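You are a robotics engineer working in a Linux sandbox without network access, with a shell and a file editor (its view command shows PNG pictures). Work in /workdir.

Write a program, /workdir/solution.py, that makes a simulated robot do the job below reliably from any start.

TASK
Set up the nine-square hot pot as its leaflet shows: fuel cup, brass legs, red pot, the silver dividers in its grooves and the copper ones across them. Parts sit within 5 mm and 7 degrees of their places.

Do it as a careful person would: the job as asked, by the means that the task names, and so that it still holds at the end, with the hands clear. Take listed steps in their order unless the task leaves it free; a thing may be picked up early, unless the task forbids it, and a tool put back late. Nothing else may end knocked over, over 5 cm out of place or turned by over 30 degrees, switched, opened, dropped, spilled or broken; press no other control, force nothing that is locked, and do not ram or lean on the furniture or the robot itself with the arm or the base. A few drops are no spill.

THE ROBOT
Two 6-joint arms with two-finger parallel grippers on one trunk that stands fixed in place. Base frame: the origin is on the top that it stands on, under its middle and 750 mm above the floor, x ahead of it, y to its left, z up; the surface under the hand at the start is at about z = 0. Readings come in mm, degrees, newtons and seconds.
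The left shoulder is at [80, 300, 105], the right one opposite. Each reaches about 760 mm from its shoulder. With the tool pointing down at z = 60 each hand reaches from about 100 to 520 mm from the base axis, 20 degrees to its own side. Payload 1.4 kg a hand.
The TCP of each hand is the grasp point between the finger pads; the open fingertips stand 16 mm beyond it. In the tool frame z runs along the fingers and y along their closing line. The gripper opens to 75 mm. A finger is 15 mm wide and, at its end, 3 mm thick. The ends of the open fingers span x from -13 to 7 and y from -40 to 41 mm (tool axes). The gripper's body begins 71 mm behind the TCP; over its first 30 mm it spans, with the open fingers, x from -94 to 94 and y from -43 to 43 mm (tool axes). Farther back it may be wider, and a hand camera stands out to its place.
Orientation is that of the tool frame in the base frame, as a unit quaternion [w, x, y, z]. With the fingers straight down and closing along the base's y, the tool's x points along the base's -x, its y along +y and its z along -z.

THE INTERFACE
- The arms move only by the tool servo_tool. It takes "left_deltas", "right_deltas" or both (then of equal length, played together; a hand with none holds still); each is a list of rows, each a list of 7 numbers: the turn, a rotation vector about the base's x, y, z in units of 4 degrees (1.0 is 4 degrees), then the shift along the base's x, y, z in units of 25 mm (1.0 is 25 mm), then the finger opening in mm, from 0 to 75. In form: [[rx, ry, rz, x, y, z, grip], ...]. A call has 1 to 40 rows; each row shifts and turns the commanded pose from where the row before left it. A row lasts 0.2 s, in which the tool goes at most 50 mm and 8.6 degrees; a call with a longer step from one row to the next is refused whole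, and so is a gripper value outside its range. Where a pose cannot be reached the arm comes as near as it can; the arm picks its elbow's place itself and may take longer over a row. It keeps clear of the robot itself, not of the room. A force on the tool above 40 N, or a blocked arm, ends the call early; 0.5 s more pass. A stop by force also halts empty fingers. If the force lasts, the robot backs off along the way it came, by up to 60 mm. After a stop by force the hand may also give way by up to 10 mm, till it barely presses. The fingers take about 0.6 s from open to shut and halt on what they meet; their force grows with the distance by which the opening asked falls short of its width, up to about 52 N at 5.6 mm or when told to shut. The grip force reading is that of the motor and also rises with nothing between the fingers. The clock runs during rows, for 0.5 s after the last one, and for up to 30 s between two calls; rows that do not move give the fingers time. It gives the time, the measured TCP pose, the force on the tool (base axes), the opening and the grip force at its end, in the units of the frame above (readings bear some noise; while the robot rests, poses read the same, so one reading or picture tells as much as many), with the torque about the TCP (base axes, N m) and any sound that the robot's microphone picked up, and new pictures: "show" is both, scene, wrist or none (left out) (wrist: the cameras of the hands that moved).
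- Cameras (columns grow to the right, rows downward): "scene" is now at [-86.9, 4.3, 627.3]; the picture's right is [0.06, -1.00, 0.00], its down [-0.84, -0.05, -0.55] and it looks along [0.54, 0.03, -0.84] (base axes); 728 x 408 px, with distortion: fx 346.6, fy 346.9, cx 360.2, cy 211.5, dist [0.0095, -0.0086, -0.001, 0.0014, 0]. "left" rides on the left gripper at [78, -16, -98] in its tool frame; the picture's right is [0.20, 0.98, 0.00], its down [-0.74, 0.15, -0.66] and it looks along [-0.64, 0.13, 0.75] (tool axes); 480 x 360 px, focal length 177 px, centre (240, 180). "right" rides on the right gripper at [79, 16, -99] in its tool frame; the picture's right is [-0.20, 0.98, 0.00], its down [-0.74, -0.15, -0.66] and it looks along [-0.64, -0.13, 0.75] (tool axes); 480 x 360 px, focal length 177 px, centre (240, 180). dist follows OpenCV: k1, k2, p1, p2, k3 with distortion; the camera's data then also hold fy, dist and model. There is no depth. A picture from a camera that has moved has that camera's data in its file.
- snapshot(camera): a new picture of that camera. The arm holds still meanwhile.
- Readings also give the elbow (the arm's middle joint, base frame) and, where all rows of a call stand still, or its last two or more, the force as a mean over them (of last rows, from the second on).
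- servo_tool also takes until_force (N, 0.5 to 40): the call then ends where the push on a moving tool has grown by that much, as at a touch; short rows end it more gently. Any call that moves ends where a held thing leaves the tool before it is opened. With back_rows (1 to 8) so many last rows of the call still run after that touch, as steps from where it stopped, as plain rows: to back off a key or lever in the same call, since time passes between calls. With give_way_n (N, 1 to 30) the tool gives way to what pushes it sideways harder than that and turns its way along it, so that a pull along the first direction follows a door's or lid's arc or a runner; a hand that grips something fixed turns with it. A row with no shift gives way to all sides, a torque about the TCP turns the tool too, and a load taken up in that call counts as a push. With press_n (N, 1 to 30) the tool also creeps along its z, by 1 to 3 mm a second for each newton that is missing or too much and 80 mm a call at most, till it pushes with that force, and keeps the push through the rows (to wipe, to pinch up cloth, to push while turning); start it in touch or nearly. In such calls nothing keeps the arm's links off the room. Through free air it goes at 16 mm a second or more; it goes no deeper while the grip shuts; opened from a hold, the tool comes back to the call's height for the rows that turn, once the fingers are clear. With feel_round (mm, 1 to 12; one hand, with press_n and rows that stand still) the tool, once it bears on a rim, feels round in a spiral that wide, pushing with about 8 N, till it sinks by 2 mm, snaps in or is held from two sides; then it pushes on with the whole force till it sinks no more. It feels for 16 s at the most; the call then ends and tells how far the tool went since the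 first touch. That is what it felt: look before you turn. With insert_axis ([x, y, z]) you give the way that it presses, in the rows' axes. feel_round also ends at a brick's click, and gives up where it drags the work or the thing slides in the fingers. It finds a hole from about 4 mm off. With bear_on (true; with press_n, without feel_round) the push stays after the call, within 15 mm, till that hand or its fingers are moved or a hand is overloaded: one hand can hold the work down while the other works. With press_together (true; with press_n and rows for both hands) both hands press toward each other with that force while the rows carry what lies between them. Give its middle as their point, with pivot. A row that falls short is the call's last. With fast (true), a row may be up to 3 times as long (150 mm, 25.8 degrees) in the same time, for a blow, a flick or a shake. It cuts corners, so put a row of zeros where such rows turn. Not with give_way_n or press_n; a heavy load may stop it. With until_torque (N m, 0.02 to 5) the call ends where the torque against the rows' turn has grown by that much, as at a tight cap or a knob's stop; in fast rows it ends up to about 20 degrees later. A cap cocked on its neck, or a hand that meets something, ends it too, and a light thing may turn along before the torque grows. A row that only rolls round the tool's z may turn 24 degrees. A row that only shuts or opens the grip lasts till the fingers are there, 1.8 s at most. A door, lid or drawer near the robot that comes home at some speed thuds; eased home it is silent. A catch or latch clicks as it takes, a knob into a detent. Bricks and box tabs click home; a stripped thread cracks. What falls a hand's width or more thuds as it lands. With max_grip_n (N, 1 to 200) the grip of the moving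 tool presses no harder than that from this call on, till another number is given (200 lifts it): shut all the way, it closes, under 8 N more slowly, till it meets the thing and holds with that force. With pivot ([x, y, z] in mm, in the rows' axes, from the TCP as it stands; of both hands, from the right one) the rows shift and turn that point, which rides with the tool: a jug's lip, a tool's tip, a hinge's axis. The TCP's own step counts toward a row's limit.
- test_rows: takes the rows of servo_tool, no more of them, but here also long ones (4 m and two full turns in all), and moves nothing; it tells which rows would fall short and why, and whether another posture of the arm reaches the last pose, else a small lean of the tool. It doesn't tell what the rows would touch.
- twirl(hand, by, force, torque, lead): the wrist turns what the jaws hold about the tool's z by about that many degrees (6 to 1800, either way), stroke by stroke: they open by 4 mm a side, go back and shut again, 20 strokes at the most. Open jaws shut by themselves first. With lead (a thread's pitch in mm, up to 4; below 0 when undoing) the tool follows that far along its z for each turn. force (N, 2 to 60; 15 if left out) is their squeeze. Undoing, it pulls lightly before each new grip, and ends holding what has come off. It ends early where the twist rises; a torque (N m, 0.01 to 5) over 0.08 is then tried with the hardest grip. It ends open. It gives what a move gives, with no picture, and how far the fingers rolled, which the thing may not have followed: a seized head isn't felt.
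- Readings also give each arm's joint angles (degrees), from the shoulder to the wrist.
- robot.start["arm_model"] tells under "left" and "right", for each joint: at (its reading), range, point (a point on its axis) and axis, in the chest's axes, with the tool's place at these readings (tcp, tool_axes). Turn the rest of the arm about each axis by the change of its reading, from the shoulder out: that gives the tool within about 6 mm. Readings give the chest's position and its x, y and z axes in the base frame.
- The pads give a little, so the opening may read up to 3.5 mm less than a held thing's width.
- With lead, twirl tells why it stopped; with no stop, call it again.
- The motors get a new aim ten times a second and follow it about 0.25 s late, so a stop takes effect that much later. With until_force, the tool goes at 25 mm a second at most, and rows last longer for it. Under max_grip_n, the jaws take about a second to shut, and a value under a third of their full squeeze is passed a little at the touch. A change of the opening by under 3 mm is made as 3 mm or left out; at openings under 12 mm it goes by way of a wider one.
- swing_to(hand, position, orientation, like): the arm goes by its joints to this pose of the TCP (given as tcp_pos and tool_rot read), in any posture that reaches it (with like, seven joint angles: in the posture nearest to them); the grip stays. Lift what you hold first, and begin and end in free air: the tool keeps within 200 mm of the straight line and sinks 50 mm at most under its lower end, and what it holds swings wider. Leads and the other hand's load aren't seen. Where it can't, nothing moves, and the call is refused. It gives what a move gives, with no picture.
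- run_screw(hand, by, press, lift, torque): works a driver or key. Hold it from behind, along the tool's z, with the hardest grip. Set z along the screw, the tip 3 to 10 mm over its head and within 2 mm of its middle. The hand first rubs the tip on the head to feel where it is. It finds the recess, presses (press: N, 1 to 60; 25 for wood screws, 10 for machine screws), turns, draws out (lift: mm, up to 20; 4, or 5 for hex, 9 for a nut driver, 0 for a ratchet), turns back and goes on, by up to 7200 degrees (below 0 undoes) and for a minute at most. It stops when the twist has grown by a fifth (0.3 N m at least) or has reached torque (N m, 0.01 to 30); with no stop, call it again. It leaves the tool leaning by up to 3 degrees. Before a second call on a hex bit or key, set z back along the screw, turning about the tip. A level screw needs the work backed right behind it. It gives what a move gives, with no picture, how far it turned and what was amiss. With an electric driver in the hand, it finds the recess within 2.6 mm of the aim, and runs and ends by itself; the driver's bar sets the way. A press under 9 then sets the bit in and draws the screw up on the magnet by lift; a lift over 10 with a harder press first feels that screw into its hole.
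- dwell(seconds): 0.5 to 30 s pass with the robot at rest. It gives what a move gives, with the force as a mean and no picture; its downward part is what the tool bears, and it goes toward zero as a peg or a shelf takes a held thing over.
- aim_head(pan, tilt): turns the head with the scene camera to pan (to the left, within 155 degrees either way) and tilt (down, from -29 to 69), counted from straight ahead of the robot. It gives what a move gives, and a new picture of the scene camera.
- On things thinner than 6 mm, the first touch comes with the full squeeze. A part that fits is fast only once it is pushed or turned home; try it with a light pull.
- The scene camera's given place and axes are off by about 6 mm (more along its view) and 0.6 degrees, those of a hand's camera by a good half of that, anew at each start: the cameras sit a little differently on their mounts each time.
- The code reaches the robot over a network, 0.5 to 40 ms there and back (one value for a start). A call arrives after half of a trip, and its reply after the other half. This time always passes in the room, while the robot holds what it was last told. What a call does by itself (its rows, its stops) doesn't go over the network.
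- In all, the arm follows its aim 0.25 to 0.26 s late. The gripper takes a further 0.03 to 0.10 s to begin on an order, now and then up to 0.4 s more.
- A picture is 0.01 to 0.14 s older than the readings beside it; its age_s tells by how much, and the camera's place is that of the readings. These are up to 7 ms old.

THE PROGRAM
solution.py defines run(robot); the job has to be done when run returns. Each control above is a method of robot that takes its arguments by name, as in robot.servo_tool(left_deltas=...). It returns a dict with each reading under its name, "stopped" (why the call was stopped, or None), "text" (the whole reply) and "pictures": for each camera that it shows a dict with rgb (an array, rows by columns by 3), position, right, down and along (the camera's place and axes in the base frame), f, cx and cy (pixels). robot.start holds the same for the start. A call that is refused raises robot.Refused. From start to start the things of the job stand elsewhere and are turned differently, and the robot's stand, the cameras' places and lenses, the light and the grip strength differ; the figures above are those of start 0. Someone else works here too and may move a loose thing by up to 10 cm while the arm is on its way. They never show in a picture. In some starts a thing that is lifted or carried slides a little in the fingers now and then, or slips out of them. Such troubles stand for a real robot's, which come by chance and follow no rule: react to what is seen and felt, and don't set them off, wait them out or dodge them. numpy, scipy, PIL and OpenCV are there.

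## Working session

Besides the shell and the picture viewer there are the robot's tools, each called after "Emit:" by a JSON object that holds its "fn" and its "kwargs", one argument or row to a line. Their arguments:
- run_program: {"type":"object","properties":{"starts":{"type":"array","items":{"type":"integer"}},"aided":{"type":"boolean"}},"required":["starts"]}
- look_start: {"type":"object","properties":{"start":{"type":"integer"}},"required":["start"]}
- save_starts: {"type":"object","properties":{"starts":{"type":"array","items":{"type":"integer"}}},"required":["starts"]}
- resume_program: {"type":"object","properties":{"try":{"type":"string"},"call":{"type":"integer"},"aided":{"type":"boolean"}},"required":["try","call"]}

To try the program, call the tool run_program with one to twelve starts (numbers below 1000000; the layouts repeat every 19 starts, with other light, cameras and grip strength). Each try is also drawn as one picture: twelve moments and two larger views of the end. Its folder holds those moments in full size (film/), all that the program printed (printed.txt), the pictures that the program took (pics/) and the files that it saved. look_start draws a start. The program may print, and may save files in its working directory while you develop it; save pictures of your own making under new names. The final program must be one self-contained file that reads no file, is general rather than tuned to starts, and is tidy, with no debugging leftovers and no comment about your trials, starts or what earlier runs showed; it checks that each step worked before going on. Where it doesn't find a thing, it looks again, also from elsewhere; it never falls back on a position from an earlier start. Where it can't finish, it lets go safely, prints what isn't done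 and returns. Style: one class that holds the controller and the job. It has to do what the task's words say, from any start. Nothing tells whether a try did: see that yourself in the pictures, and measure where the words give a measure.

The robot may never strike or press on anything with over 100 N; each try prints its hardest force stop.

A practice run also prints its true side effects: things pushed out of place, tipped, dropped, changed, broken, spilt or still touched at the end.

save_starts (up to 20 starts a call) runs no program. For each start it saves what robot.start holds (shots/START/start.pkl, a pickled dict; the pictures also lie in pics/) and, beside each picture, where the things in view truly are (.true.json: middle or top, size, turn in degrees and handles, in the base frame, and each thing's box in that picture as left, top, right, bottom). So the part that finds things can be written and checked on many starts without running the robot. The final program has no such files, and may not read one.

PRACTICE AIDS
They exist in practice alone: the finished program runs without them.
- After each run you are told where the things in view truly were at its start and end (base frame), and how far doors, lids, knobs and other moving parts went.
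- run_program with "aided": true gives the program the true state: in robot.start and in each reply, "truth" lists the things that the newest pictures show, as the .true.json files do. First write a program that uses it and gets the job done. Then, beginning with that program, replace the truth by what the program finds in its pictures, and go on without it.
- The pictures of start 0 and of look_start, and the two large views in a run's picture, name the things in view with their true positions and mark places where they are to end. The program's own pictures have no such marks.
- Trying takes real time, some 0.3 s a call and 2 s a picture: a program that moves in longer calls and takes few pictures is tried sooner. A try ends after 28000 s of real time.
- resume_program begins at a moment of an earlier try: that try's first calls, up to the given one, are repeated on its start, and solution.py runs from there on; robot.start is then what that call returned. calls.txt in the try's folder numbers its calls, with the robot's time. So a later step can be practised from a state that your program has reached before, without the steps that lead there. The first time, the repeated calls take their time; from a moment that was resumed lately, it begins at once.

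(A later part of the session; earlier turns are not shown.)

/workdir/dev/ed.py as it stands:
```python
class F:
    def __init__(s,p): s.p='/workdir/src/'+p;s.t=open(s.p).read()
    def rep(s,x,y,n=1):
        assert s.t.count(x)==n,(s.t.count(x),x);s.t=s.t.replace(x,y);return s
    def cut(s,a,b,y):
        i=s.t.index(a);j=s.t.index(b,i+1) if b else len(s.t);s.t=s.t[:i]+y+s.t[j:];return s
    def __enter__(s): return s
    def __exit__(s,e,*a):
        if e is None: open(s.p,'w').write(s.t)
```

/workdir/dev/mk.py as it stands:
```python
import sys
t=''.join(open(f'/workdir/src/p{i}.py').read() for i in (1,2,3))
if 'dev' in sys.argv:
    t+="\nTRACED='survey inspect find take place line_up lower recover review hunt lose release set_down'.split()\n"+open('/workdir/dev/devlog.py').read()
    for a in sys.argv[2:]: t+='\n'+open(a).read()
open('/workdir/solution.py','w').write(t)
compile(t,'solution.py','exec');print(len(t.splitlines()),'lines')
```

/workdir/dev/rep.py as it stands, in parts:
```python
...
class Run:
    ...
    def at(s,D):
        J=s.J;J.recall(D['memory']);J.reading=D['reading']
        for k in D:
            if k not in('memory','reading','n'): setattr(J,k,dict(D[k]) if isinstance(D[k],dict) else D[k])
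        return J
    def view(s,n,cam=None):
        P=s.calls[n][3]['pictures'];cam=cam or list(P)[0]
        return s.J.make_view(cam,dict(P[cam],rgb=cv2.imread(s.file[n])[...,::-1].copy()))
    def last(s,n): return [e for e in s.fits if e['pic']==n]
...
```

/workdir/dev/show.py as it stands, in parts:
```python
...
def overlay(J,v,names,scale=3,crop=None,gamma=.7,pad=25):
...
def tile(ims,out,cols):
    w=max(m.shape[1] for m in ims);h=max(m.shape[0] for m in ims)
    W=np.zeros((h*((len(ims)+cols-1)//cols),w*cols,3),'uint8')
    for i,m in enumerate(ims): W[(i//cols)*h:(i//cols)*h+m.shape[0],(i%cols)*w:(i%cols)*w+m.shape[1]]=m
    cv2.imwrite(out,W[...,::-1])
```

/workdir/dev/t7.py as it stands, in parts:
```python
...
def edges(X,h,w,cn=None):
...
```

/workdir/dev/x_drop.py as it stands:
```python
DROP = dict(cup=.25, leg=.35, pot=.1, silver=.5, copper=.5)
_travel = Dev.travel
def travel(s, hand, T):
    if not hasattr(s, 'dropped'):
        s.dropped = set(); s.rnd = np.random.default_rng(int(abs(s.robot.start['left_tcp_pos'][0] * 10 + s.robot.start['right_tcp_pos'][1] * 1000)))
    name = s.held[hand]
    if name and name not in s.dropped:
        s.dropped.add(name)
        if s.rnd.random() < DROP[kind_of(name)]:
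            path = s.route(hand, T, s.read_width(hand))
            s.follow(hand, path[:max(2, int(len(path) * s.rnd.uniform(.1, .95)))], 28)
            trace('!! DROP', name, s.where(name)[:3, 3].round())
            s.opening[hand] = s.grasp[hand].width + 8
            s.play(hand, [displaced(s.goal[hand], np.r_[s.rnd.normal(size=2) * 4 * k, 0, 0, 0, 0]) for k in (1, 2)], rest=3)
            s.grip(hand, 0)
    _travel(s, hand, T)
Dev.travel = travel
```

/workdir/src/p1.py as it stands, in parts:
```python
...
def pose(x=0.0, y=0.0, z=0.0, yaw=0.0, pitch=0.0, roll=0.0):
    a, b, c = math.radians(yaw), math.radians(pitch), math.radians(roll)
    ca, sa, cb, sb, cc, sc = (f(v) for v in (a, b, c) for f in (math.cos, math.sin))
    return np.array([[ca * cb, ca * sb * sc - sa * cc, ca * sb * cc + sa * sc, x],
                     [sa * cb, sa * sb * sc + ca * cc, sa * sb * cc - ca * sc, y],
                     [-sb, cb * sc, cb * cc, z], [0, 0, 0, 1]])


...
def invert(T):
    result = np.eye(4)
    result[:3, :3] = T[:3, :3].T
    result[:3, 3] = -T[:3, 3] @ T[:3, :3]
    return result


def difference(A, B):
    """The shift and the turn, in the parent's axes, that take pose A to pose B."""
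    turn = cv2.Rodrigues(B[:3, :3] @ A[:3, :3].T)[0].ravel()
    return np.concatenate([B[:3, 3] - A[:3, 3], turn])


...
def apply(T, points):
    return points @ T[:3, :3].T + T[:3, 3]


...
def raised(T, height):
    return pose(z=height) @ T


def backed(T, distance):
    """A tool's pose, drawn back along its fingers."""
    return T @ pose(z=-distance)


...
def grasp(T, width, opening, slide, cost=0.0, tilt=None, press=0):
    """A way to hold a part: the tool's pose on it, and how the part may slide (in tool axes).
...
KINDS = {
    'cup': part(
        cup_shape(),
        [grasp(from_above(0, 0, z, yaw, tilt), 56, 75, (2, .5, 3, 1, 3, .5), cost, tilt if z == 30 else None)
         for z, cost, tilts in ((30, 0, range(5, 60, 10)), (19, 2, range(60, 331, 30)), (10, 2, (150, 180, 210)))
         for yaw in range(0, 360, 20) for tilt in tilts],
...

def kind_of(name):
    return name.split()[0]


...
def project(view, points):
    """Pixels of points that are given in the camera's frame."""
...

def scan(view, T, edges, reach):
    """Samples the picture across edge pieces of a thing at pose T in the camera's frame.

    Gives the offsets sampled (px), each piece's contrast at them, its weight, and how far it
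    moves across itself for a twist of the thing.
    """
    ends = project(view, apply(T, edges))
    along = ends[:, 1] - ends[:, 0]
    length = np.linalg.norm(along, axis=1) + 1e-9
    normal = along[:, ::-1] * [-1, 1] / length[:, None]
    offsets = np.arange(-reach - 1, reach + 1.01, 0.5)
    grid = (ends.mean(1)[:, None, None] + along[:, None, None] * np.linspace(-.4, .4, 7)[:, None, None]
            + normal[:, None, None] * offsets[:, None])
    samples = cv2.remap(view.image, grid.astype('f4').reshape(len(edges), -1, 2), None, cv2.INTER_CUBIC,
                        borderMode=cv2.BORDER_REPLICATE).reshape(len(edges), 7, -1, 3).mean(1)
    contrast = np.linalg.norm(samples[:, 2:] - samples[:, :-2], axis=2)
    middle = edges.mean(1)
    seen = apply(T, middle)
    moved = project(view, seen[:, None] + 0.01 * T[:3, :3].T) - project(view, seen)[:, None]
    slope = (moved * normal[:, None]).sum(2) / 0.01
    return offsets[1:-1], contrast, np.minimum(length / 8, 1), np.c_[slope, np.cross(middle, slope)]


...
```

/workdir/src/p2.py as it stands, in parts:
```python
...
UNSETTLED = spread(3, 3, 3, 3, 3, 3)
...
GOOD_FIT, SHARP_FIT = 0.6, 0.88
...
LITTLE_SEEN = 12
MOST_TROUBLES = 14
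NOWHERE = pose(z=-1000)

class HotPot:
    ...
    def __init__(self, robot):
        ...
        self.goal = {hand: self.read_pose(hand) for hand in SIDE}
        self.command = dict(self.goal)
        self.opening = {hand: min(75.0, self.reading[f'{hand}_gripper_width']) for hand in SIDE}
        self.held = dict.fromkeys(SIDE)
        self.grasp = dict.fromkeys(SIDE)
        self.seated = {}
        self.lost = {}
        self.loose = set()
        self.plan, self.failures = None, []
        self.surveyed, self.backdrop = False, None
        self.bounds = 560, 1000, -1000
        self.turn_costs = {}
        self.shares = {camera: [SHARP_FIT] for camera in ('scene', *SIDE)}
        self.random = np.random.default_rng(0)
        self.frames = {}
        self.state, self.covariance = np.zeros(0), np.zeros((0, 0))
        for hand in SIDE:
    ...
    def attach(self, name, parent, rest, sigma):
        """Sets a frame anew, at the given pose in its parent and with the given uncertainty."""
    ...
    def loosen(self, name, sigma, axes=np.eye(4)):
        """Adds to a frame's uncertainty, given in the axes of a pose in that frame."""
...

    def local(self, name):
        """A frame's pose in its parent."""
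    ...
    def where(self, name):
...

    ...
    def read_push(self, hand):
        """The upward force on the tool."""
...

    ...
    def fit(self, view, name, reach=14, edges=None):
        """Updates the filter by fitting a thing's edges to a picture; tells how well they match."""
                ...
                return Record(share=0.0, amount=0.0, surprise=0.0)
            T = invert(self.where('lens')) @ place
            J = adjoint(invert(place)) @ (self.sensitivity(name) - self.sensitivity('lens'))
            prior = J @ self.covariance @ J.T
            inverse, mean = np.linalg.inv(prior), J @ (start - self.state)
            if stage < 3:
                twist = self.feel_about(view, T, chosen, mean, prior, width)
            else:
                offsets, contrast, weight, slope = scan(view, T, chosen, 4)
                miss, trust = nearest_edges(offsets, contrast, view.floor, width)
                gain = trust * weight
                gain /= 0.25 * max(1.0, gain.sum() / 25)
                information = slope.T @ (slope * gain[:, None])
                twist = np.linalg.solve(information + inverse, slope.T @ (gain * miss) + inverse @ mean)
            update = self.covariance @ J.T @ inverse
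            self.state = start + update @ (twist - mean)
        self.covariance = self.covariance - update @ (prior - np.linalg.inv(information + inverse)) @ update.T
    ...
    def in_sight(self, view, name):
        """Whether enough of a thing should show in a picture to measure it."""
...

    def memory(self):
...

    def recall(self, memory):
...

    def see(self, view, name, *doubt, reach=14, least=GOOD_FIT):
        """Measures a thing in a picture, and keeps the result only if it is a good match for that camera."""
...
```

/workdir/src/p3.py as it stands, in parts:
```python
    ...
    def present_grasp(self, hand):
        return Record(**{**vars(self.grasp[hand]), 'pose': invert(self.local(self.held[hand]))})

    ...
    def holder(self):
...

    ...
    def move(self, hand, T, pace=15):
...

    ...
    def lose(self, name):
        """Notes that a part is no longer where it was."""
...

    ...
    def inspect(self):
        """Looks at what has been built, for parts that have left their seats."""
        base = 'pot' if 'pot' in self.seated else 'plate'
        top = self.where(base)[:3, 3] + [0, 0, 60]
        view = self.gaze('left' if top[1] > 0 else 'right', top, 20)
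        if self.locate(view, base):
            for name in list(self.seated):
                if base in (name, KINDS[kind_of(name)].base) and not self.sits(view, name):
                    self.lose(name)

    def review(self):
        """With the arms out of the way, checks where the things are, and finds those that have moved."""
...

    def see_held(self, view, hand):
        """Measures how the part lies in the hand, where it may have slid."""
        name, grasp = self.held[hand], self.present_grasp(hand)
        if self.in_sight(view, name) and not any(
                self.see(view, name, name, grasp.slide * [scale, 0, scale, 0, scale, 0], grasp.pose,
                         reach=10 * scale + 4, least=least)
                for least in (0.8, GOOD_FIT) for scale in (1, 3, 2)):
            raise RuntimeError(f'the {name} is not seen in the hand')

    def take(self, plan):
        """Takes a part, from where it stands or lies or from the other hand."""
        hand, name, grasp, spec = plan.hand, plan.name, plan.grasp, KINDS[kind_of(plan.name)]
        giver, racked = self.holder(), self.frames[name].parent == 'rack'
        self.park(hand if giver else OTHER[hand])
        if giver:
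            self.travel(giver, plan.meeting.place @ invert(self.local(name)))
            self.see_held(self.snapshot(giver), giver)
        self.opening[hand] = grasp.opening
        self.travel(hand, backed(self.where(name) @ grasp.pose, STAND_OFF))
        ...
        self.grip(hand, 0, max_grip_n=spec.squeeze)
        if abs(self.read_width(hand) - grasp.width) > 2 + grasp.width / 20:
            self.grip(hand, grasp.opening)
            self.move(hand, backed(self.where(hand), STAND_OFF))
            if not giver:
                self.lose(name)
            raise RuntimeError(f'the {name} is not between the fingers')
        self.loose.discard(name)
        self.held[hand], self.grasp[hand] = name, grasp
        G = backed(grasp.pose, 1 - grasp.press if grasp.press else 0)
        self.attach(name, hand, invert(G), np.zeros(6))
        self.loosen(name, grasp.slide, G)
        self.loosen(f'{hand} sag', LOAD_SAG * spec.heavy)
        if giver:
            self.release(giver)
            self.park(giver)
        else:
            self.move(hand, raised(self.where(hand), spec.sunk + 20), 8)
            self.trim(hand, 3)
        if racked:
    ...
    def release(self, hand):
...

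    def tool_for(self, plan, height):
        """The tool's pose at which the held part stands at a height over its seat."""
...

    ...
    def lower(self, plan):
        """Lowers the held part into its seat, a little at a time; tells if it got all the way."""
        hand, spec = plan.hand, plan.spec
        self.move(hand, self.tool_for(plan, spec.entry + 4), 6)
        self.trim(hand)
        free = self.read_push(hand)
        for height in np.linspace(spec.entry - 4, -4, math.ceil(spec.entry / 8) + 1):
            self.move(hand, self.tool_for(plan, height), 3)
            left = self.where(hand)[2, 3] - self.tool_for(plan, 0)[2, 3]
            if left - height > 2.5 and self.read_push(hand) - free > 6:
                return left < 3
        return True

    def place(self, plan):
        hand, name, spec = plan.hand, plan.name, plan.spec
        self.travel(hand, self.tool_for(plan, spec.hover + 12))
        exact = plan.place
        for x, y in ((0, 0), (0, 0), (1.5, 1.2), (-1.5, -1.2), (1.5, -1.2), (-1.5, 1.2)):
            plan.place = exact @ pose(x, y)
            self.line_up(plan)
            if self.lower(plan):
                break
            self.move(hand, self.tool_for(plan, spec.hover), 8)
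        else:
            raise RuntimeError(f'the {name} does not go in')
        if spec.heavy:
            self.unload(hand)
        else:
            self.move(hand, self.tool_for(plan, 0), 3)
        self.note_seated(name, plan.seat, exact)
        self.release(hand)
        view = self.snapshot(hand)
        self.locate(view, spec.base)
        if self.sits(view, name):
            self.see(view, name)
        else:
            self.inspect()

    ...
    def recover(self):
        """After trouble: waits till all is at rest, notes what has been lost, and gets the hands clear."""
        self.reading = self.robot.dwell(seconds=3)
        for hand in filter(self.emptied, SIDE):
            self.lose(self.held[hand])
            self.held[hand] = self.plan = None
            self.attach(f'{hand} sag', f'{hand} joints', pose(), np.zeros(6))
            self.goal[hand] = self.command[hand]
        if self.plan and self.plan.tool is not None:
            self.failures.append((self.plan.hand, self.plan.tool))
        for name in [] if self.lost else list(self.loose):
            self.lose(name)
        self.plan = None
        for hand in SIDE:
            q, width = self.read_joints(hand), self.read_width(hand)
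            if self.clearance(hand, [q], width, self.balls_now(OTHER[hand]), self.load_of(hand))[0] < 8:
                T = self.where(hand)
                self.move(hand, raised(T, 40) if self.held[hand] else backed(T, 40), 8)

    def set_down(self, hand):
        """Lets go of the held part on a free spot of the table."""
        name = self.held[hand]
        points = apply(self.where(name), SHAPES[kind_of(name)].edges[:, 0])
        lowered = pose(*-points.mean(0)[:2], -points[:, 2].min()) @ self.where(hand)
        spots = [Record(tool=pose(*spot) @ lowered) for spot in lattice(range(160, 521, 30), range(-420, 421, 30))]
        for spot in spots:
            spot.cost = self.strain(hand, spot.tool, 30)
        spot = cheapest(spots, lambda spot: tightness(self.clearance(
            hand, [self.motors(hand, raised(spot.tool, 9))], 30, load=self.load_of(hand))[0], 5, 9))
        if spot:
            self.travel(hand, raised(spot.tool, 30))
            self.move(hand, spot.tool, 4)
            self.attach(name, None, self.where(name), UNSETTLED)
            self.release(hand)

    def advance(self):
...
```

```bash
cd /workdir; cat dev/odd.py; grep -n "take\|!\|lose" runs/013_start21/trace.txt | cut -c1-110 | head -30;  awk '/take <leg 3/{f=1} f{print; n++} n>50{exit}' runs/013_start21/trace.txt | cut -c1-130
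```

```text
import sys,re,glob
# prints the fits that were poor or surprising
for d in sys.argv[1:]:
    print('==',d);ctx=''
    for l in open(d+'/trace.txt'):
        l=l.rstrip()
        if l.startswith('#'): ctx=l
        m=re.search(r'share ([\d.]+) amount ([\d.]+) surprise ([\d.]+)',l)
        if m:
            s,a,u=map(float,m.groups())
            if a>0 and (s<.62 or u>3.5): print(ctx[:34].ljust(34),re.sub(' +',' ',l)[:110])
        elif '!!' in l: print(l[:150])
48:#33 t=67 take <cup left>
67:#62 t=127 take <leg 2 right>
88:#94 t=178 take <leg 1 right>
109:#126 t=237 take <leg 3 right>
158:#221 ! place: the leg 3 does not go in
209:#317 ! place: the leg 3 does not go in
223:#333 ! lower: the right arm stopped short: stopped in row 6 (right hand): the force on the tool passed its
224:#333 ! place: the right arm stopped short: stopped in row 6 (right hand): the force on the tool passed its
274:#424 ! lower: the right arm stopped short: stopped in row 7 (right hand): the force on the tool passed its
275:#424 ! place: the right arm stopped short: stopped in row 7 (right hand): the force on the tool passed its
295:#451 ! lower: the right arm stopped short: stopped in row 6 (right hand): the force on the tool passed its
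296:#451 ! place: the right arm stopped short: stopped in row 6 (right hand): the force on the tool passed its
351:#539 ! place: the leg 3 does not go in
365:#554 ! lower: the right arm stopped short: stopped in row 6 (right hand): the force on the tool passed its
366:#554 ! place: the right arm stopped short: stopped in row 6 (right hand): the force on the tool passed its
425:#636 ! place: the leg 3 does not go in
443:#655 ! lower: the right arm stopped short: stopped in row 4 (right hand): the force on the tool passed its
444:#655 ! place: the right arm stopped short: stopped in row 4 (right hand): the force on the tool passed its
499:#723 ! place: the leg 3 does not go in
515:#733 ! line_up: the leg 3 is not seen in the hand
516:#733 ! place: the leg 3 is not seen in the hand
535:#743 ! line_up: the leg 3 is not seen in the hand
536:#743 ! place: the leg 3 is not seen in the hand
544:#747 ! place: the right arm stopped short: stopped in row 21 (right hand): the held thing left the tool; t
546:#748 t=1088 lose leg 3
586:!! found leg 3 at [ 284. -120.   16.] tilt 84 true None tilt None  cpu 52
588:#759 t=1164 take <leg 4 right>
631:#848 ! place: the leg 4 does not go in
633:#849 t=1288 lose leg 3
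#126 t=237 take <leg 3 right>
     #128 r rack      share 0.76 amount 330.15 surprise 1.43 moved [ 0.   0.1 -0. ] [ 0. -0.  0.]
     #128 r leg 3     share 0.71 amount 37.54 surprise 0.98 moved [ 0.2 -0.8 -0. ] [ 0.  -0.3  0. ]
     #133 r rack      share 0.77 amount 303.56 surprise 0.70 moved [ 0.1 -0.1  0. ] [0. 0. 0.]
     #133 r leg 3     share 0.78 amount 37.01 surprise 0.86 moved [-0.  -0.1 -0. ] [ 0.   0.1 -0.1]
     #138 r leg 3     share 0.80 amount 30.83 surprise 1.53 moved [-0.6  2.   1.3] [ 1.5  0.5 -0.1]
#138 t=257 place <leg 3 right>
#139 t=263 line_up <leg 3 right>
     #140 r leg 3     share 0.80 amount 30.83 surprise 1.84 moved [-0.9 -1.1  1.4] [ 0.3 -0.5 -0.3]
     #140 r plate     share 0.76 amount 155.49 surprise 2.61 moved [ 0.   0.1 -0. ] [-0.  0.  0.]
     #144 r leg 3     share 0.86 amount 30.77 surprise 1.23 moved [-0.1 -0.1  0.6] [ 0.2 -0.3 -0.2]
     #144 r plate     share 0.69 amount 161.00 surprise 1.90 moved [-0. -0.  0.] [-0.  0. -0.]
#144 t=267 lower <leg 3 right>
#151 t=278 line_up <leg 3 right>
     #152 r leg 3     share 0.86 amount 30.78 surprise 0.67 moved [-0.2 -0.2  0. ] [-0.  -0.  -0.1]
     #152 r plate     share 0.74 amount 162.41 surprise 0.90 moved [-0. -0.  0.] [-0.  0. -0.]
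     #157 r leg 3     share 0.88 amount 30.76 surprise 0.99 moved [-0.2 -0.2  0.2] [ 0.  -0.1 -0.1]
     #157 r plate     share 0.69 amount 159.53 surprise 0.73 moved [-0. -0.  0.] [-0.  0. -0.]
     #160 r leg 3     share 0.78 amount 30.77 surprise 0.64 moved [-0.1 -0.1  0.2] [ 0.  -0.1 -0. ]
     #160 r plate     share 0.71 amount 162.22 surprise 1.09 moved [-0.  0.  0.] [-0.  0. -0.]
#160 t=285 lower <leg 3 right>
#165 t=293 line_up <leg 3 right>
     #166 r leg 3     share 0.87 amount 30.74 surprise 0.52 moved [-0.  -0.   0.1] [ 0.  -0.1 -0. ]
     #166 r plate     share 0.72 amount 160.03 surprise 0.93 moved [-0.  0.  0.] [-0.  0. -0.]
     #169 r leg 3     share 0.81 amount 30.74 surprise 0.57 moved [-0.  -0.1  0.2] [ 0.1 -0.1 -0.1]
     #169 r plate     share 0.72 amount 159.75 surprise 0.92 moved [-0. -0. -0.] [-0.  0. -0.]
#169 t=295 lower <leg 3 right>
#174 t=303 line_up <leg 3 right>
     #175 r leg 3     share 0.81 amount 30.75 surprise 0.82 moved [-0.2 -0.2  0.2] [ 0.  -0.1  0. ]
     #175 r plate     share 0.72 amount 157.55 surprise 1.23 moved [-0.  0.  0.] [-0.  0.  0.]
     #180 r leg 3     share 0.81 amount 30.74 surprise 0.36 moved [0.1 0.1 0.1] [ 0.1 -0.1 -0. ]
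     #180 r plate     share 0.70 amount 164.58 surprise 1.50 moved [-0. -0.  0.] [-0.  0. -0.]
     #185 r leg 3     share 0.90 amount 30.72 surprise 0.47 moved [-0.1 -0.1  0.1] [ 0.1 -0.1 -0. ]
     #185 r plate     share 0.73 amount 162.13 surprise 1.09 moved [0. 0. 0.] [-0.  0.  0.]
#185 t=313 lower <leg 3 right>
#191 t=321 line_up <leg 3 right>
     #192 r leg 3     share 0.81 amount 30.75 surprise 0.42 moved [-0.2 -0.2  0. ] [-0.1  0.   0. ]
     #192 r plate     share 0.69 amount 164.02 surprise 2.25 moved [ 0.  0. -0.] [-0.  0.  0.]
     #197 r leg 3     share 0.81 amount 30.76 surprise 0.41 moved [-0. -0. -0.] [-0.  0. -0.]
     #197 r plate     share 0.66 amount 155.80 surprise 2.08 moved [-0. -0.  0.] [-0.  0. -0.]
     #201 r leg 3     share 0.84 amount 30.75 surprise 0.39 moved [ 0.   0.  -0.1] [-0.  0. -0.]
     #201 r plate     share 0.70 amount 158.69 surprise 0.72 moved [-0. -0.  0.] [-0.  0. -0.]
#201 t=329 lower <leg 3 right>
#208 t=340 line_up <leg 3 right>
     #209 r leg 3     share 0.84 amount 30.74 surprise 0.40 moved [-0.  -0.   0.2] [ 0.1 -0.1 -0. ]
     #209 r plate     share 0.71 amount 158.94 surprise 0.86 moved [-0. -0.  0.] [-0.  0. -0.]
     #214 r leg 3     share 0.76 amount 30.71 surprise 0.28 moved [0.1 0.1 0. ] [ 0.1 -0.1 -0. ]
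     #214 r plate     share 0.73 amount 161.89 surprise 1.45 moved [-0. -0.  0.] [-0.  0. -0.]
#214 t=344 lower <leg 3 right>
#221 ! place: the leg 3 does not go in
#221 t=355 recover
```

```bash
cd /workdir/dev; cat > /tmp/t.py <<'EOF'
import sys,glob,collections; sys.path.insert(0,'/workdir/dev')
from rep import *
R=Run('013_start21')
ims=[]
for n in (138,144,160,214):
    E=R.last(n);J=R.at(E[-1]['after']);v=R.view(n)
    ims.append(overlay(J,v,['leg 3','plate'] if n>138 else ['leg 3'],6,(190,60,300,220)))
    ims.append(overlay(J,v,[],6,(190,60,300,220)))
    G=invert(J.local('leg 3'));print(n,difference(J.grasp['right'].pose,G)*[1,1,1,57,57,57],J.grasp['right'].pose[:3,2], J.local('right camera')[:3,3], np.degrees(J.state[J.frames['right camera'].slot][3:]))
tile(ims[::2]+ims[1::2],'a.png',4)
for n in list(range(144,152))+list(range(160,166)):
    e=R.calls[n][3]
    if 'right_tcp_pos' in e: print(n,e['right_tcp_pos'],e.get('right_mean force'))
EOF
python /tmp/t.py
```

```text
138 [ 0.6  0.1 -1.2  0.4 -1.5  0.1] [-0.3  0.  -0.9] [  82.    16.5 -104.2] [ 0.  -0.3  0.1]
144 [-2.   0.1 -3.2  0.1 -2.5  0.5] [-0.3  0.  -0.9] [  82.    16.3 -104.3] [ 0.  -0.2  0. ]
160 [-2.7  0.2 -3.6  0.  -2.6  0.6] [-0.3  0.  -0.9] [  82.1   16.2 -104.3] [ 0.  -0.2  0. ]
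214 [-3.6  0.3 -4.6 -0.1 -3.2  0.7] [-0.3  0.  -0.9] [  82.1   16.1 -104.2] [-0.  -0.1 -0. ]
145 [185.4, -40.8, 89.3] [0.09, 0.21, -0.74]
146 [184.2, -42.0, 87.0] [1.1, 2.01, -1.18]
147 [184.1, -41.7, 87.2] [-0.74, -1.29, -2.81]
148 [184.3, -41.3, 87.9] [-0.8, -2.18, -3.31]
149 [183.1, -43.1, 80.0] [0.13, 0.62, -0.42]
150 [183.4, -43.3, 74.7] [-0.6, 0.29, 8.28]
151 [184.8, -39.0, 91.3] [0.23, -0.31, -3.18]
161 [185.0, -42.1, 89.7] [-0.37, -0.08, -1.3]
162 [184.6, -40.8, 87.9] [-0.46, -1.67, -1.44]
163 [183.0, -42.6, 79.8] [-0.01, -0.02, -0.39]
164 [182.8, -42.9, 74.6] [-0.67, -0.27, 10.62]
165 [184.3, -40.6, 91.5] [0.18, 0.39, -3.52]
```

View /workdir/dev/a.png

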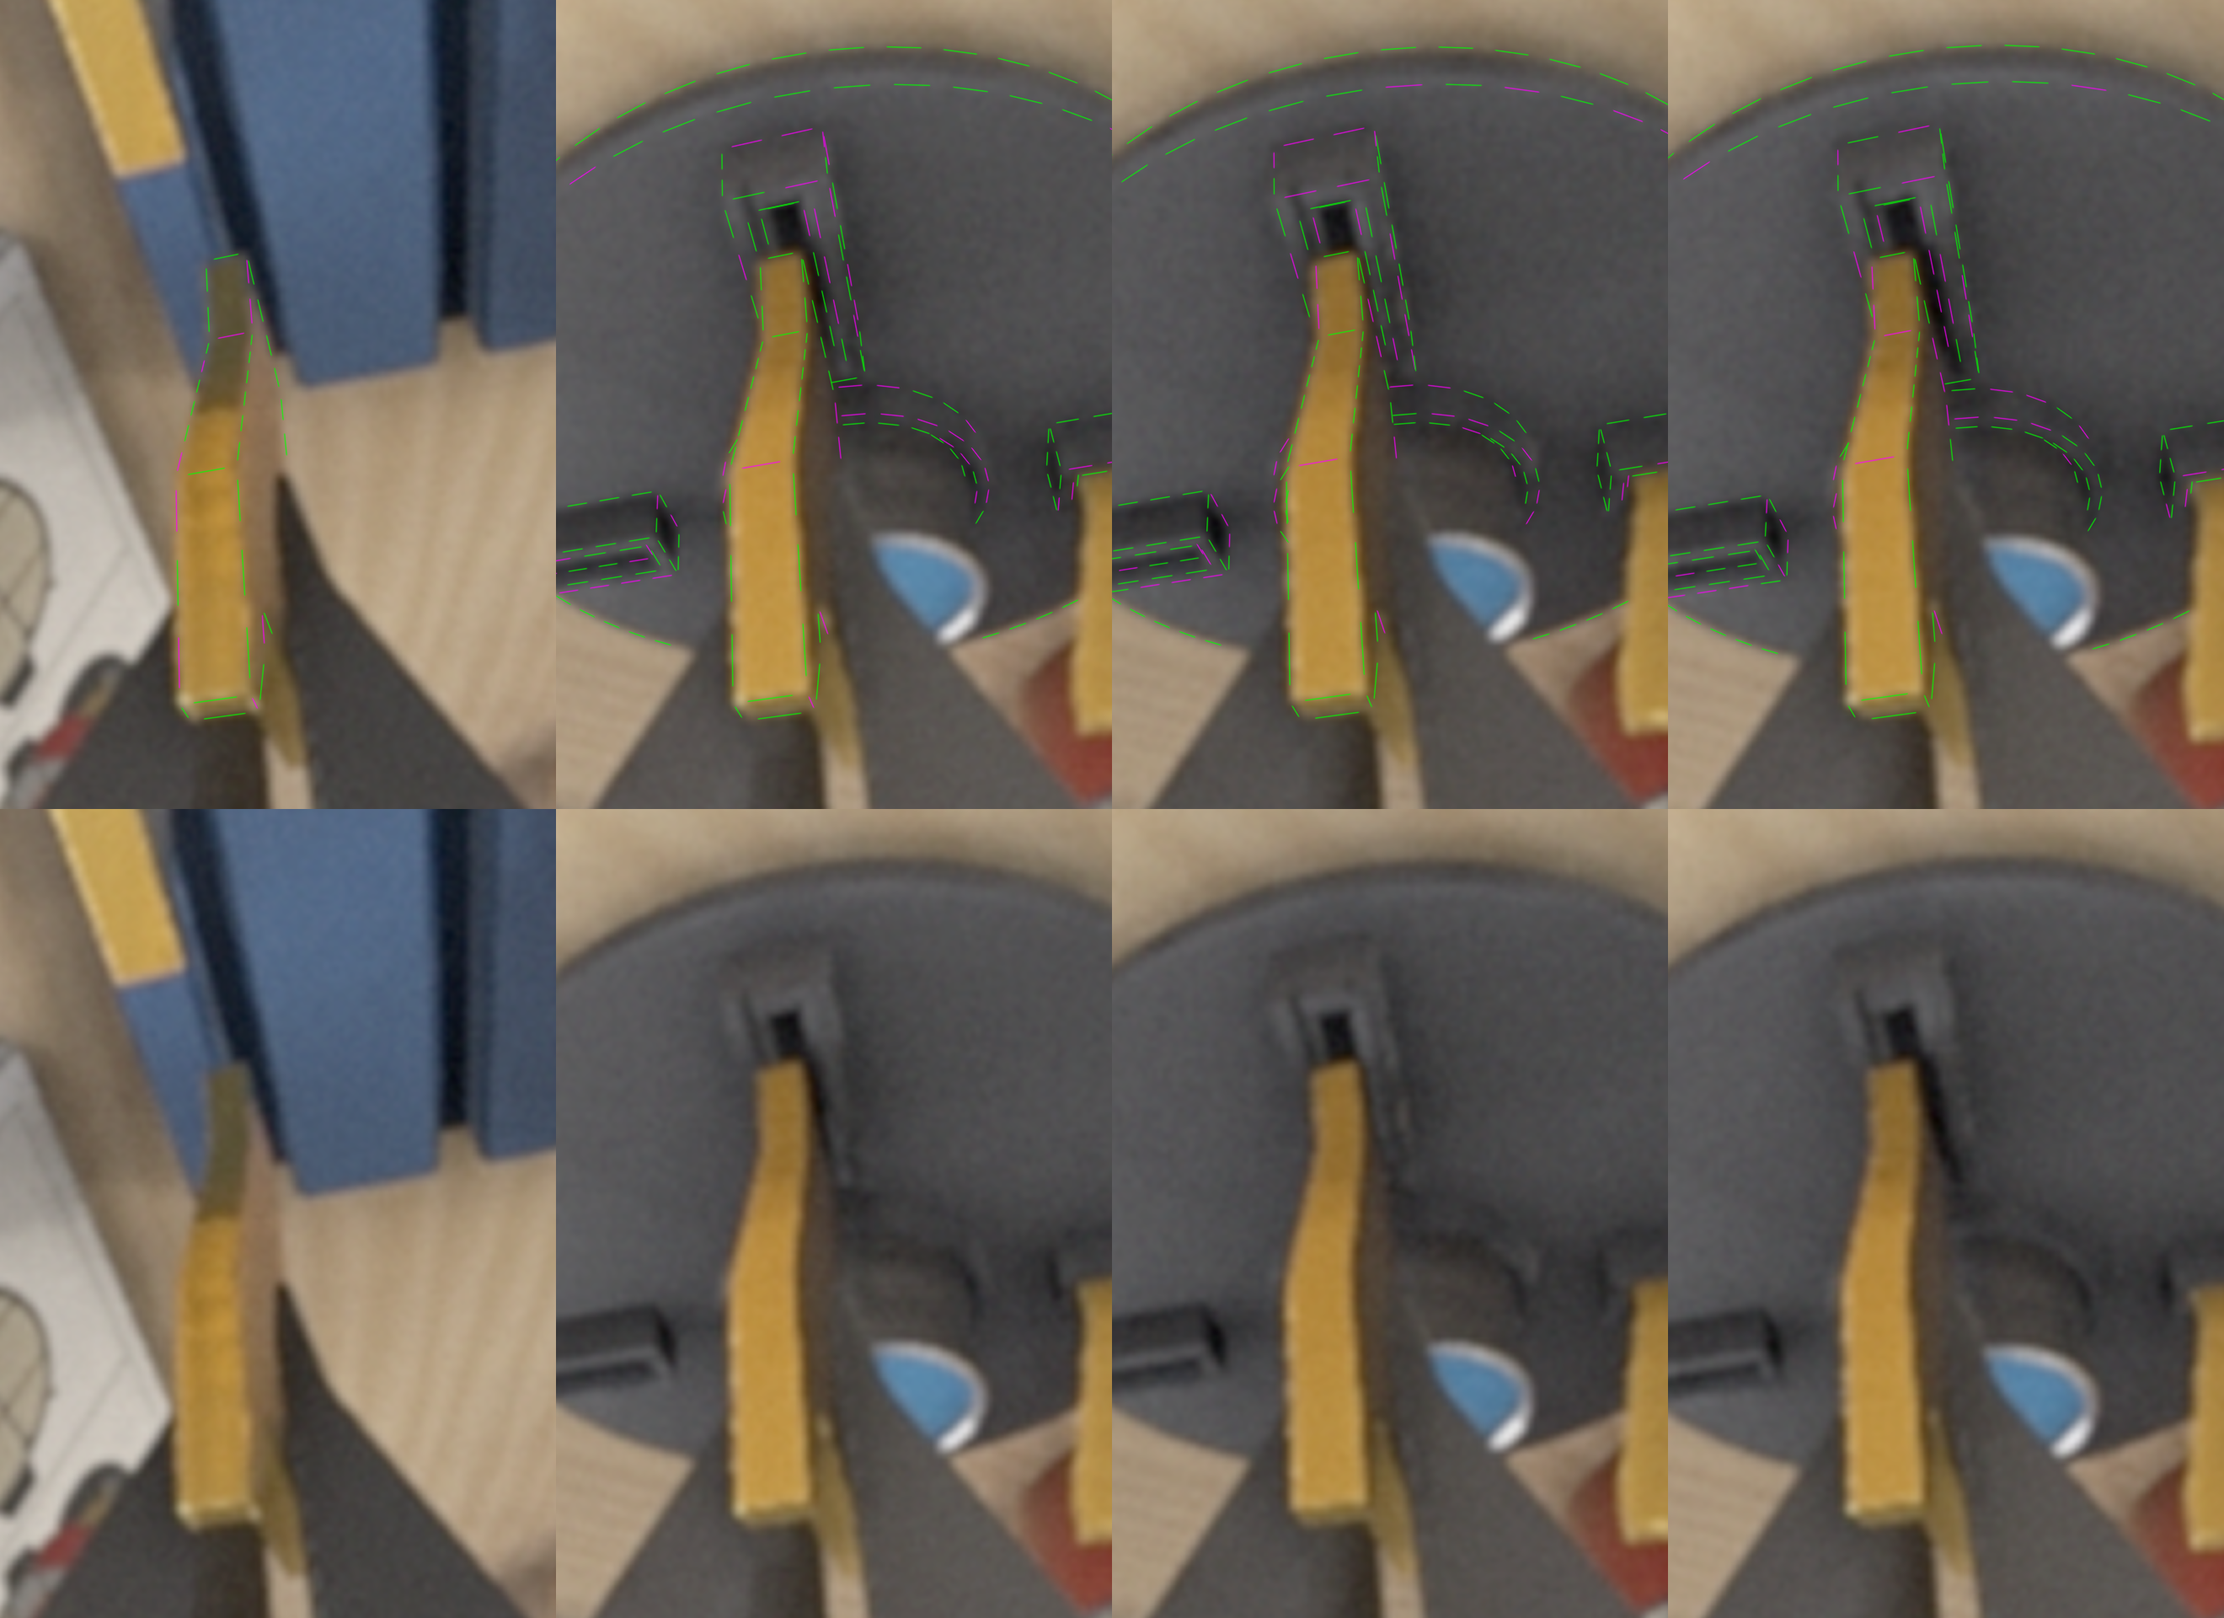

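```bash
cd /workdir/dev; cat > bias.py <<'EOF'
import sys,glob,collections; sys.path.insert(0,'/workdir/dev')
import rep
from rep import *
POW=[1]
def scan2(view, T, edges, reach):
    ends = project(view, apply(T, edges))
    along = ends[:, 1] - ends[:, 0]
    length = np.linalg.norm(along, axis=1) + 1e-9
    normal = along[:, ::-1] * [-1, 1] / length[:, None]
    offsets = np.arange(-reach - 1, reach + 1.01, 0.5)
    grid = (ends.mean(1)[:, None, None] + along[:, None, None] * np.linspace(-.4, .4, 7)[:, None, None]
            + normal[:, None, None] * offsets[:, None])
    samples = cv2.remap(view.image, grid.astype('f4').reshape(len(edges), -1, 2), None, cv2.INTER_CUBIC,
                        borderMode=cv2.BORDER_REPLICATE).reshape(len(edges), 7, -1, 3).mean(1)
    if reach==4 and POW[0]!=1:
        m=samples.mean(1,keepdims=True); samples=(np.maximum(samples,0)/m)**POW[0]*m/POW[0]
    contrast = np.linalg.norm(samples[:, 2:] - samples[:, :-2], axis=2)
    middle = edges.mean(1)
    seen = apply(T, middle)
    moved = project(view, seen[:, None] + 0.01 * T[:3, :3].T) - project(view, seen)[:, None]
    slope = (moved * normal[:, None]).sum(2) / 0.01
    return offsets[1:-1], contrast, np.minimum(length / 8, 1), np.c_[slope, np.cross(middle, slope)]
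rep.scan=scan2
S=collections.defaultdict(list)
for d in sorted(glob.glob('/workdir/runs/01[23]*')):
    R=Run(d); out=collections.defaultdict(list)
    for i,e in enumerate(R.log):
        if e['kind']=='line_up' and R.log[i-1]['kind']=='place':
            f=[x for x in R.log[i:i+4] if x['kind']=='fit'][0];name=f['name'];hand=f['camera'];v=R.view(f['pic'])
            if kind_of(name)!='leg' or f['pic']>200: continue
            for p in (1,2,3,4.4):
                POW[0]=p;J=R.at(f['before']);g=J.grasp[hand];cur=J.local(name)
                J.attach(name,hand,cur,np.zeros(6));J.loosen(name,g.slide*[3,1,3,1,2,1],g.pose)
                r=J.fit(v,name,4);A=invert(g.pose);c=np.array([25,0,50.])
                eye=J.local(hand+' camera')[:3,3];ray=apply(A,c)-eye;ray/=np.linalg.norm(ray)
                out[p].append((apply(J.local(name),c)-apply(A,c))@ray);S[p].append((out[p][-1],r.share))
    print(d[-11:],f'floor {v.floor:.2f}',' | '.join(' '.join(f'{x:4.1f}' for x in out[p]) for p in out))
for p in S: print(p,np.mean(S[p],0).round(2).tolist(),np.std(S[p],0).round(2).tolist())
EOF
python bias.py
```

```text
012_start19 floor 0.19 -2.2 -1.0 -1.1 -2.4 | -2.5 -1.1 -0.7 -2.0 | -2.6 -1.2 -0.3 -1.7 | -2.7 -1.3  0.1 -1.3
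012_start20 floor 0.21 -2.1 -2.8 -0.6 | -2.0 -2.9 -0.4 | -1.8 -3.0 -0.1 | -1.8 -2.9  0.3
012_start21 floor 0.16  2.7 -2.2 -3.8 |  2.8 -2.3 -3.2 |  2.7 -2.3 -2.5 |  2.5 -2.3 -1.6
012_start22 floor 0.21  0.4 -2.6 -1.4 -1.1 |  0.5 -2.7 -1.1 -0.8 |  0.4 -2.9 -0.6 -0.5 |  0.2 -3.1 -0.2 -0.2
012_start23 floor 0.15  0.2  1.4 -1.6 -1.7 | -0.0  1.2 -1.2 -1.2 | -0.3  0.9 -0.8 -1.1 | -0.6  0.5 -0.3 -0.5
012_start24 floor 0.17  2.0 -1.0 -0.6 |  0.2 -1.2 -0.2 | -0.0 -1.3  0.1 | -0.2 -1.3  0.7
012_start25 floor 0.15 -0.9 -1.4 -1.5 -0.3 | -0.9 -1.4 -1.3 -0.2 | -0.9 -1.3 -1.1 -0.3 | -1.0 -1.3 -0.9 -0.3
012_start26 floor 0.15 -1.9  5.3 -0.7 -0.5 | -1.7  5.0 -0.3 -0.4 | -1.5  4.9  0.0 -0.4 | -1.8  4.6  0.5 -0.6
012_start27 floor 0.17 -2.5 -0.4 -1.5 -1.4 | -2.6 -0.6 -1.2 -1.0 | -2.7 -0.8 -0.8 -0.7 | -2.8 -0.9 -0.5 -0.4
012_start28 floor 0.23 -3.2  2.6 -1.7  8.6 | -3.2  2.4 -1.1  9.2 | -3.2  2.4 -0.6  9.7 | -3.3  1.9 -0.0 10.3
013_start21 floor 0.16  0.6 -1.9 -2.9 |  0.6 -2.0 -2.1 |  0.6 -1.6 -1.4 |  0.5 -1.4 -0.5
013_start23 floor 0.15 -0.6  2.4 -1.9 -1.7 | -0.7  2.2 -1.4 -1.3 | -0.8  2.3 -1.1 -0.9 | -1.0  2.3 -0.6 -0.6
013_start29 floor 0.25 -1.9  0.0 -1.1 -0.3 | -1.8 -0.1 -0.6  0.3 | -1.7 -0.4 -0.3  0.9 | -1.5 -0.7  0.3  1.6
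013_start30 floor 0.15 -2.6  1.4 -2.5 -2.5 | -2.6  1.4 -1.9 -2.2 | -2.7  1.4 -1.4 -1.6 | -2.8  1.4 -0.7 -1.1
013_start31 floor 0.18 -0.7 -0.8 -1.3 -2.9 | -0.7 -1.1 -0.6 -2.3 | -0.9 -1.4 -0.1 -1.9 | -1.1 -1.8  0.3 -1.4
013_start32 floor 0.27 -0.9 -1.0 -1.7 -0.5 | -1.0 -0.7 -1.3 -0.8 | -1.2 -0.5 -1.0 -1.2 | -1.4 -0.2 -0.6 -1.5
013_start33 floor 0.15 -1.5  0.9 -1.6  0.3 | -1.1  0.8 -1.2  0.5 | -1.5  0.6 -0.9  0.8 | -1.6  0.3 -0.5  1.1
013_start34 floor 0.15  5.2  2.3 -1.7  0.5 |  4.9  1.9 -1.1  0.3 |  4.5  1.6 -0.6  0.1 |  4.1  1.2 -0.2 -0.2
013_start35 floor 0.19 -1.0  1.6 -2.5 -1.6 | -1.3  1.1 -2.0 -1.0 | -0.7  0.6 -1.5 -0.5 | -1.1 -0.1 -0.9  0.1
013_start36 floor 0.23 -2.0 -0.7 -0.5 -2.0 | -2.9 -1.0 -0.2 -1.8 | -2.5 -1.3  0.0 -1.5 | -2.6 -1.0  0.3 -0.8
013_start37 floor 0.22 -1.9 -1.4  0.3 -0.2 | -1.9 -1.6  0.8  0.3 | -2.0 -1.7  1.2  0.7 | -2.2 -2.0  1.7  1.1
1 [-0.7, 0.92] [1.98, 0.04]
2 [-0.59, 0.92] [1.9, 0.05]
3 [-0.47, 0.92] [1.87, 0.05]
4.4 [-0.35, 0.92] [1.87, 0.05]
```

```bash
cd /workdir/dev; sed -n '1,/^rep.scan=scan2/p' bias.py > /tmp/t.py; cat >> /tmp/t.py <<'EOF'
S=collections.defaultdict(list)
for d in sorted(glob.glob('/workdir/runs/012*'))[:10:2]+['/workdir/runs/013_start30','/workdir/runs/013_start31']:
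    R=Run(d); last=None
    for f in R.fits[::2]:
        if f['r']['share']<.55 or f['pic']>400: continue
        if last!=f['pic']: v=R.view(f['pic']);last=f['pic']
        row=[]
        for p in (1,2.5,4.4):
            POW[0]=p;J=R.at(f['before']);r=J.fit(v,f['name'],*f['a'],**f['k']);row+=[r.share,r.surprise]
        S[kind_of(f['name']),f['camera']=='scene',f['name'] in f['before']['held'].values()].append(row)
for k in sorted(S): print(k,len(S[k]),np.mean(S[k],0).round(2).tolist(),np.percentile(S[k],5,0)[::2].round(2).tolist())
EOF
time python /tmp/t.py
```

```text
('copper', False, False) 36 [0.94, 0.82, 0.95, 0.83, 0.93, 0.94] [0.84, 0.83, 0.81]
('copper', False, True) 16 [0.93, 1.41, 0.93, 1.3, 0.92, 1.24] [0.83, 0.84, 0.83]
('cup', False, False) 53 [0.89, 0.93, 0.91, 0.93, 0.9, 0.97] [0.69, 0.79, 0.8]
('cup', False, True) 14 [0.85, 0.68, 0.87, 0.63, 0.83, 0.61] [0.76, 0.77, 0.7]
('cup', True, False) 12 [0.97, 0.18, 0.95, 0.2, 0.92, 0.24] [0.92, 0.88, 0.87]
('left', False, False) 7 [0.94, 2.46, 0.94, 2.43, 0.93, 2.45] [0.87, 0.86, 0.84]
('leg', False, False) 65 [0.88, 0.81, 0.9, 0.77, 0.9, 0.79] [0.72, 0.77, 0.79]
('leg', False, True) 59 [0.89, 0.74, 0.9, 0.7, 0.91, 0.77] [0.76, 0.81, 0.81]
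('plate', False, False) 106 [0.88, 1.43, 0.88, 1.43, 0.87, 1.48] [0.73, 0.75, 0.74]
('plate', True, False) 44 [0.9, 0.61, 0.89, 0.5, 0.87, 0.4] [0.87, 0.87, 0.84]
('pot', False, False) 63 [0.91, 1.76, 0.9, 1.76, 0.87, 1.78] [0.82, 0.81, 0.77]
('pot', False, True) 11 [0.93, 0.68, 0.9, 0.66, 0.87, 0.72] [0.89, 0.87, 0.81]
('pot', True, False) 26 [0.9, 0.38, 0.9, 0.37, 0.88, 0.4] [0.87, 0.86, 0.85]
('rack', False, False) 67 [0.83, 1.32, 0.85, 1.36, 0.85, 1.38] [0.59, 0.6, 0.59]
('rack', True, False) 41 [0.89, 0.27, 0.84, 0.31, 0.82, 0.39] [0.83, 0.78, 0.75]
('right', False, False) 7 [0.97, 2.59, 0.96, 2.57, 0.94, 2.6] [0.95, 0.94, 0.91]
('silver', False, False) 35 [0.94, 0.88, 0.93, 0.91, 0.94, 0.95] [0.81, 0.8, 0.81]
('silver', False, True) 26 [0.95, 0.82, 0.95, 0.79, 0.95, 0.77] [0.9, 0.87, 0.9]
real	2m48.993s
user	2m52.863s
sys	0m1.266s
```

```bash
cd /workdir/dev; cat > lowers.py <<'EOF'
import sys,glob,collections; sys.path.insert(0,'/workdir/dev')
from rep import *
S=collections.defaultdict(list)
for d in sorted(glob.glob('/workdir/runs/'+sys.argv[1])):
    R=Run(d); L=[e for e in R.log if e['kind'] in('lower','line_up','release','recover')]
    for e,nx in zip(L,L[1:]):
        if e['kind']!='lower': continue
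        p=Record(**e['a'][0]);p.spec=KINDS[kind_of(p.name)];J=R.at(e['before']);z0=J.tool_for(p,0)[2,3];hs=[]
        for n in range(e['before']['n']+1,nx['before']['n']+1):
            r=R.calls[n][3]
            if p.hand+'_tcp_pos' in r: J.reading=r;hs.append((J.where(p.hand)[2,3]-z0,J.read_push(p.hand)))
        hs=np.array(hs);i=hs[:,0].argmin();j=hs[:,1].argmax();free=np.median(hs[:3,1])
        if nx['kind']=='release': S[kind_of(p.name)].append((hs[j,0],hs[j,1]-free))
        elif len(sys.argv)<3 or sys.argv[2] not in d: print(d[-11:],e['before']['n'],p.name,p.hand,f'left {hs[i,0]:.1f} push {hs[j,1]-free:.0f}')
for k in S: print(k,len(S[k]),'left',np.percentile(S[k],[0,10,50,90,100],0).T.round(1).tolist())
EOF
python lowers.py '01[23]*' 013_start21
```

```text
012_start28 170 leg 3 right left 3.1 push 20
013_start23 339 copper 1 right left 3.0 push 12
013_start23 399 copper 2 right left 3.0 push 13
013_start23 421 copper 2 right left 3.2 push 14
013_start30 131 leg 4 right left 15.5 push 9
cup 21 left [[-1.6, -1.4, -1.0, -0.8, 2.7], [0.8, 6.9, 8.1, 11.5, 12.7]]
leg 81 left [[-1.0, 0.3, 1.2, 1.8, 2.7], [5.2, 7.2, 11.6, 17.3, 23.1]]
pot 18 left [[-2.7, -2.0, -0.9, -0.2, 1.5], [1.0, 4.0, 7.0, 9.7, 10.1]]
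silver 36 left [[-2.1, -1.9, -1.5, -0.9, 0.3], [1.4, 2.9, 4.5, 7.6, 10.3]]
copper 36 left [[-3.7, -2.1, -1.4, 1.9, 62.2], [0.2, 2.1, 4.9, 8.6, 13.2]]
```

```bash
cd /workdir/dev; cat > /tmp/e.py <<'EOF'
import sys; sys.path.insert(0,'/workdir/dev')
from ed import F
with F('p1.py') as f:
    f.rep("def scan(view, T, edges, reach):","def scan(view, T, edges, reach, power=1):")
    f.rep("""    moves across itself for a twist of the thing.
    \"\"\"""","""    moves across itself for a twist of the thing. A power above 1 undoes the picture's gamma,
    which would move blurred edges towards their dark side.
    \"\"\"""")
    f.rep("""    contrast = np.linalg.norm(samples[:, 2:] - samples[:, :-2], axis=2)
""","""    level = samples.mean(1, keepdims=True)
    samples = (samples / level) ** power * level / power
    contrast = np.linalg.norm(samples[:, 2:] - samples[:, :-2], axis=2)
""")
with F('p2.py') as f:
    f.rep("scan(view, T, chosen, 4)","scan(view, T, chosen, 4, power=3)")
with F('p3.py') as f:
    f.cut("    def see_held(","    def take(",'''    def see_held(self, view, hand):
        """Measures how the part lies in the hand, where it may have slid.

        All pictures show it alike and share their errors, so each is set against the grasp as it was made.
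        """
        name, grasp, before = self.held[hand], self.grasp[hand], self.memory()
        if not self.in_sight(view, name):
            return
        for least, scale in itertools.product((0.82, 0.72, GOOD_FIT), (1, 3, 2)):
            self.attach(name, hand, invert(grasp.pose), np.zeros(6))
            if self.see(view, name, name, grasp.slide * [scale, 1, scale, 1, scale, 1], grasp.pose,
                        reach=10 * scale + 4, least=least + 0.08 * (scale > 1)):
                self.grasp[hand] = self.present_grasp(hand) if scale > 1 else grasp
                return
        self.recall(before)
        raise RuntimeError(f'the {name} is not seen in the hand')

''')
    f.rep("""        self.held[hand], self.grasp[hand] = name, grasp
        G = backed(grasp.pose, 1 - grasp.press if grasp.press else 0)
""","""        G = backed(grasp.pose, 1 - grasp.press if grasp.press else 0)
        self.held[hand], self.grasp[hand], self.fumbles = name, changed(grasp, pose=G), 0
""")
    f.rep("return Record(**{**vars(self.grasp[hand]), 'pose': invert(self.local(self.held[hand]))})",
          "return changed(self.grasp[hand], pose=invert(self.local(self.held[hand])))")
    f.rep('''a little at a time; tells if it got all the way."""''','''a little at a time; tells at what height it was stopped."""''')
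    f.rep("""                return left < 3
        return True
""","""                return max(left, 0)
        return 0
""")
    f.rep("""        for x, y in ((0, 0), (0, 0), (1.5, 1.2), (-1.5, -1.2), (1.5, -1.2), (-1.5, 1.2)):
""","""        for count, (x, y) in enumerate(((0, 0), (0, 0), (2.5, 1), (-2.5, -1), (-1, 2), (1, -2))):
""")
    f.rep("""            if self.lower(plan):
                break
""","""            left = self.lower(plan)
            if left < min(4.5 + count, 0.45 * spec.entry, 7):
                break
""")
    f.rep("self.move(hand, self.tool_for(plan, 0), 3)","self.move(hand, self.tool_for(plan, left / 2), 3)")
    f.rep("""                self.move(hand, raised(T, 40) if self.held[hand] else backed(T, 40), 8)
""","""                self.move(hand, raised(T, 40) if self.held[hand] else backed(T, 40), 8)
        self.fumbles += 1
        if self.holder() and self.fumbles >= MOST_FUMBLES:
            self.set_down(self.holder())
""")
    f.rep("""            self.attach(name, None, self.where(name), UNSETTLED)
            self.release(hand)
""","""            self.lose(name)
            self.release(hand)
""")
    f.rep('"""Lets go of the held part on a free spot of the table."""','"""Lets go of the held part on a free spot of the table, where it may topple."""')
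with F('p2.py') as f:
    f.rep("MOST_TROUBLES = 14\n","MOST_TROUBLES, MOST_FUMBLES = 20, 3\n")
    f.rep("self.plan, self.failures = None, []","self.plan, self.failures, self.fumbles = None, [], 0")
with F('p1.py') as f:
    f.rep("def kind_of(name):","""def changed(record, **fields):
    return Record(**{**vars(record), **fields})


def kind_of(name):""")
EOF
python /tmp/e.py; cd ..; python dev/mk.py dev dev/x_drop.py; sed -n '/def set_down/,/def advance/p' src/p3.py
```

```text
1978 lines
    def set_down(self, hand):
        """Lets go of the held part on a free spot of the table, where it may topple."""
        name = self.held[hand]
        points = apply(self.where(name), SHAPES[kind_of(name)].edges[:, 0])
        lowered = pose(*-points.mean(0)[:2], -points[:, 2].min()) @ self.where(hand)
        spots = [Record(tool=pose(*spot) @ lowered) for spot in lattice(range(160, 521, 30), range(-420, 421, 30))]
        for spot in spots:
            spot.cost = self.strain(hand, spot.tool, 30)
        spot = cheapest(spots, lambda spot: tightness(self.clearance(
            hand, [self.motors(hand, raised(spot.tool, 9))], 30, load=self.load_of(hand))[0], 5, 9))
        if spot:
            self.travel(hand, raised(spot.tool, 30))
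            self.move(hand, spot.tool, 4)
            self.lose(name)
            self.release(hand)

    def advance(self):
```

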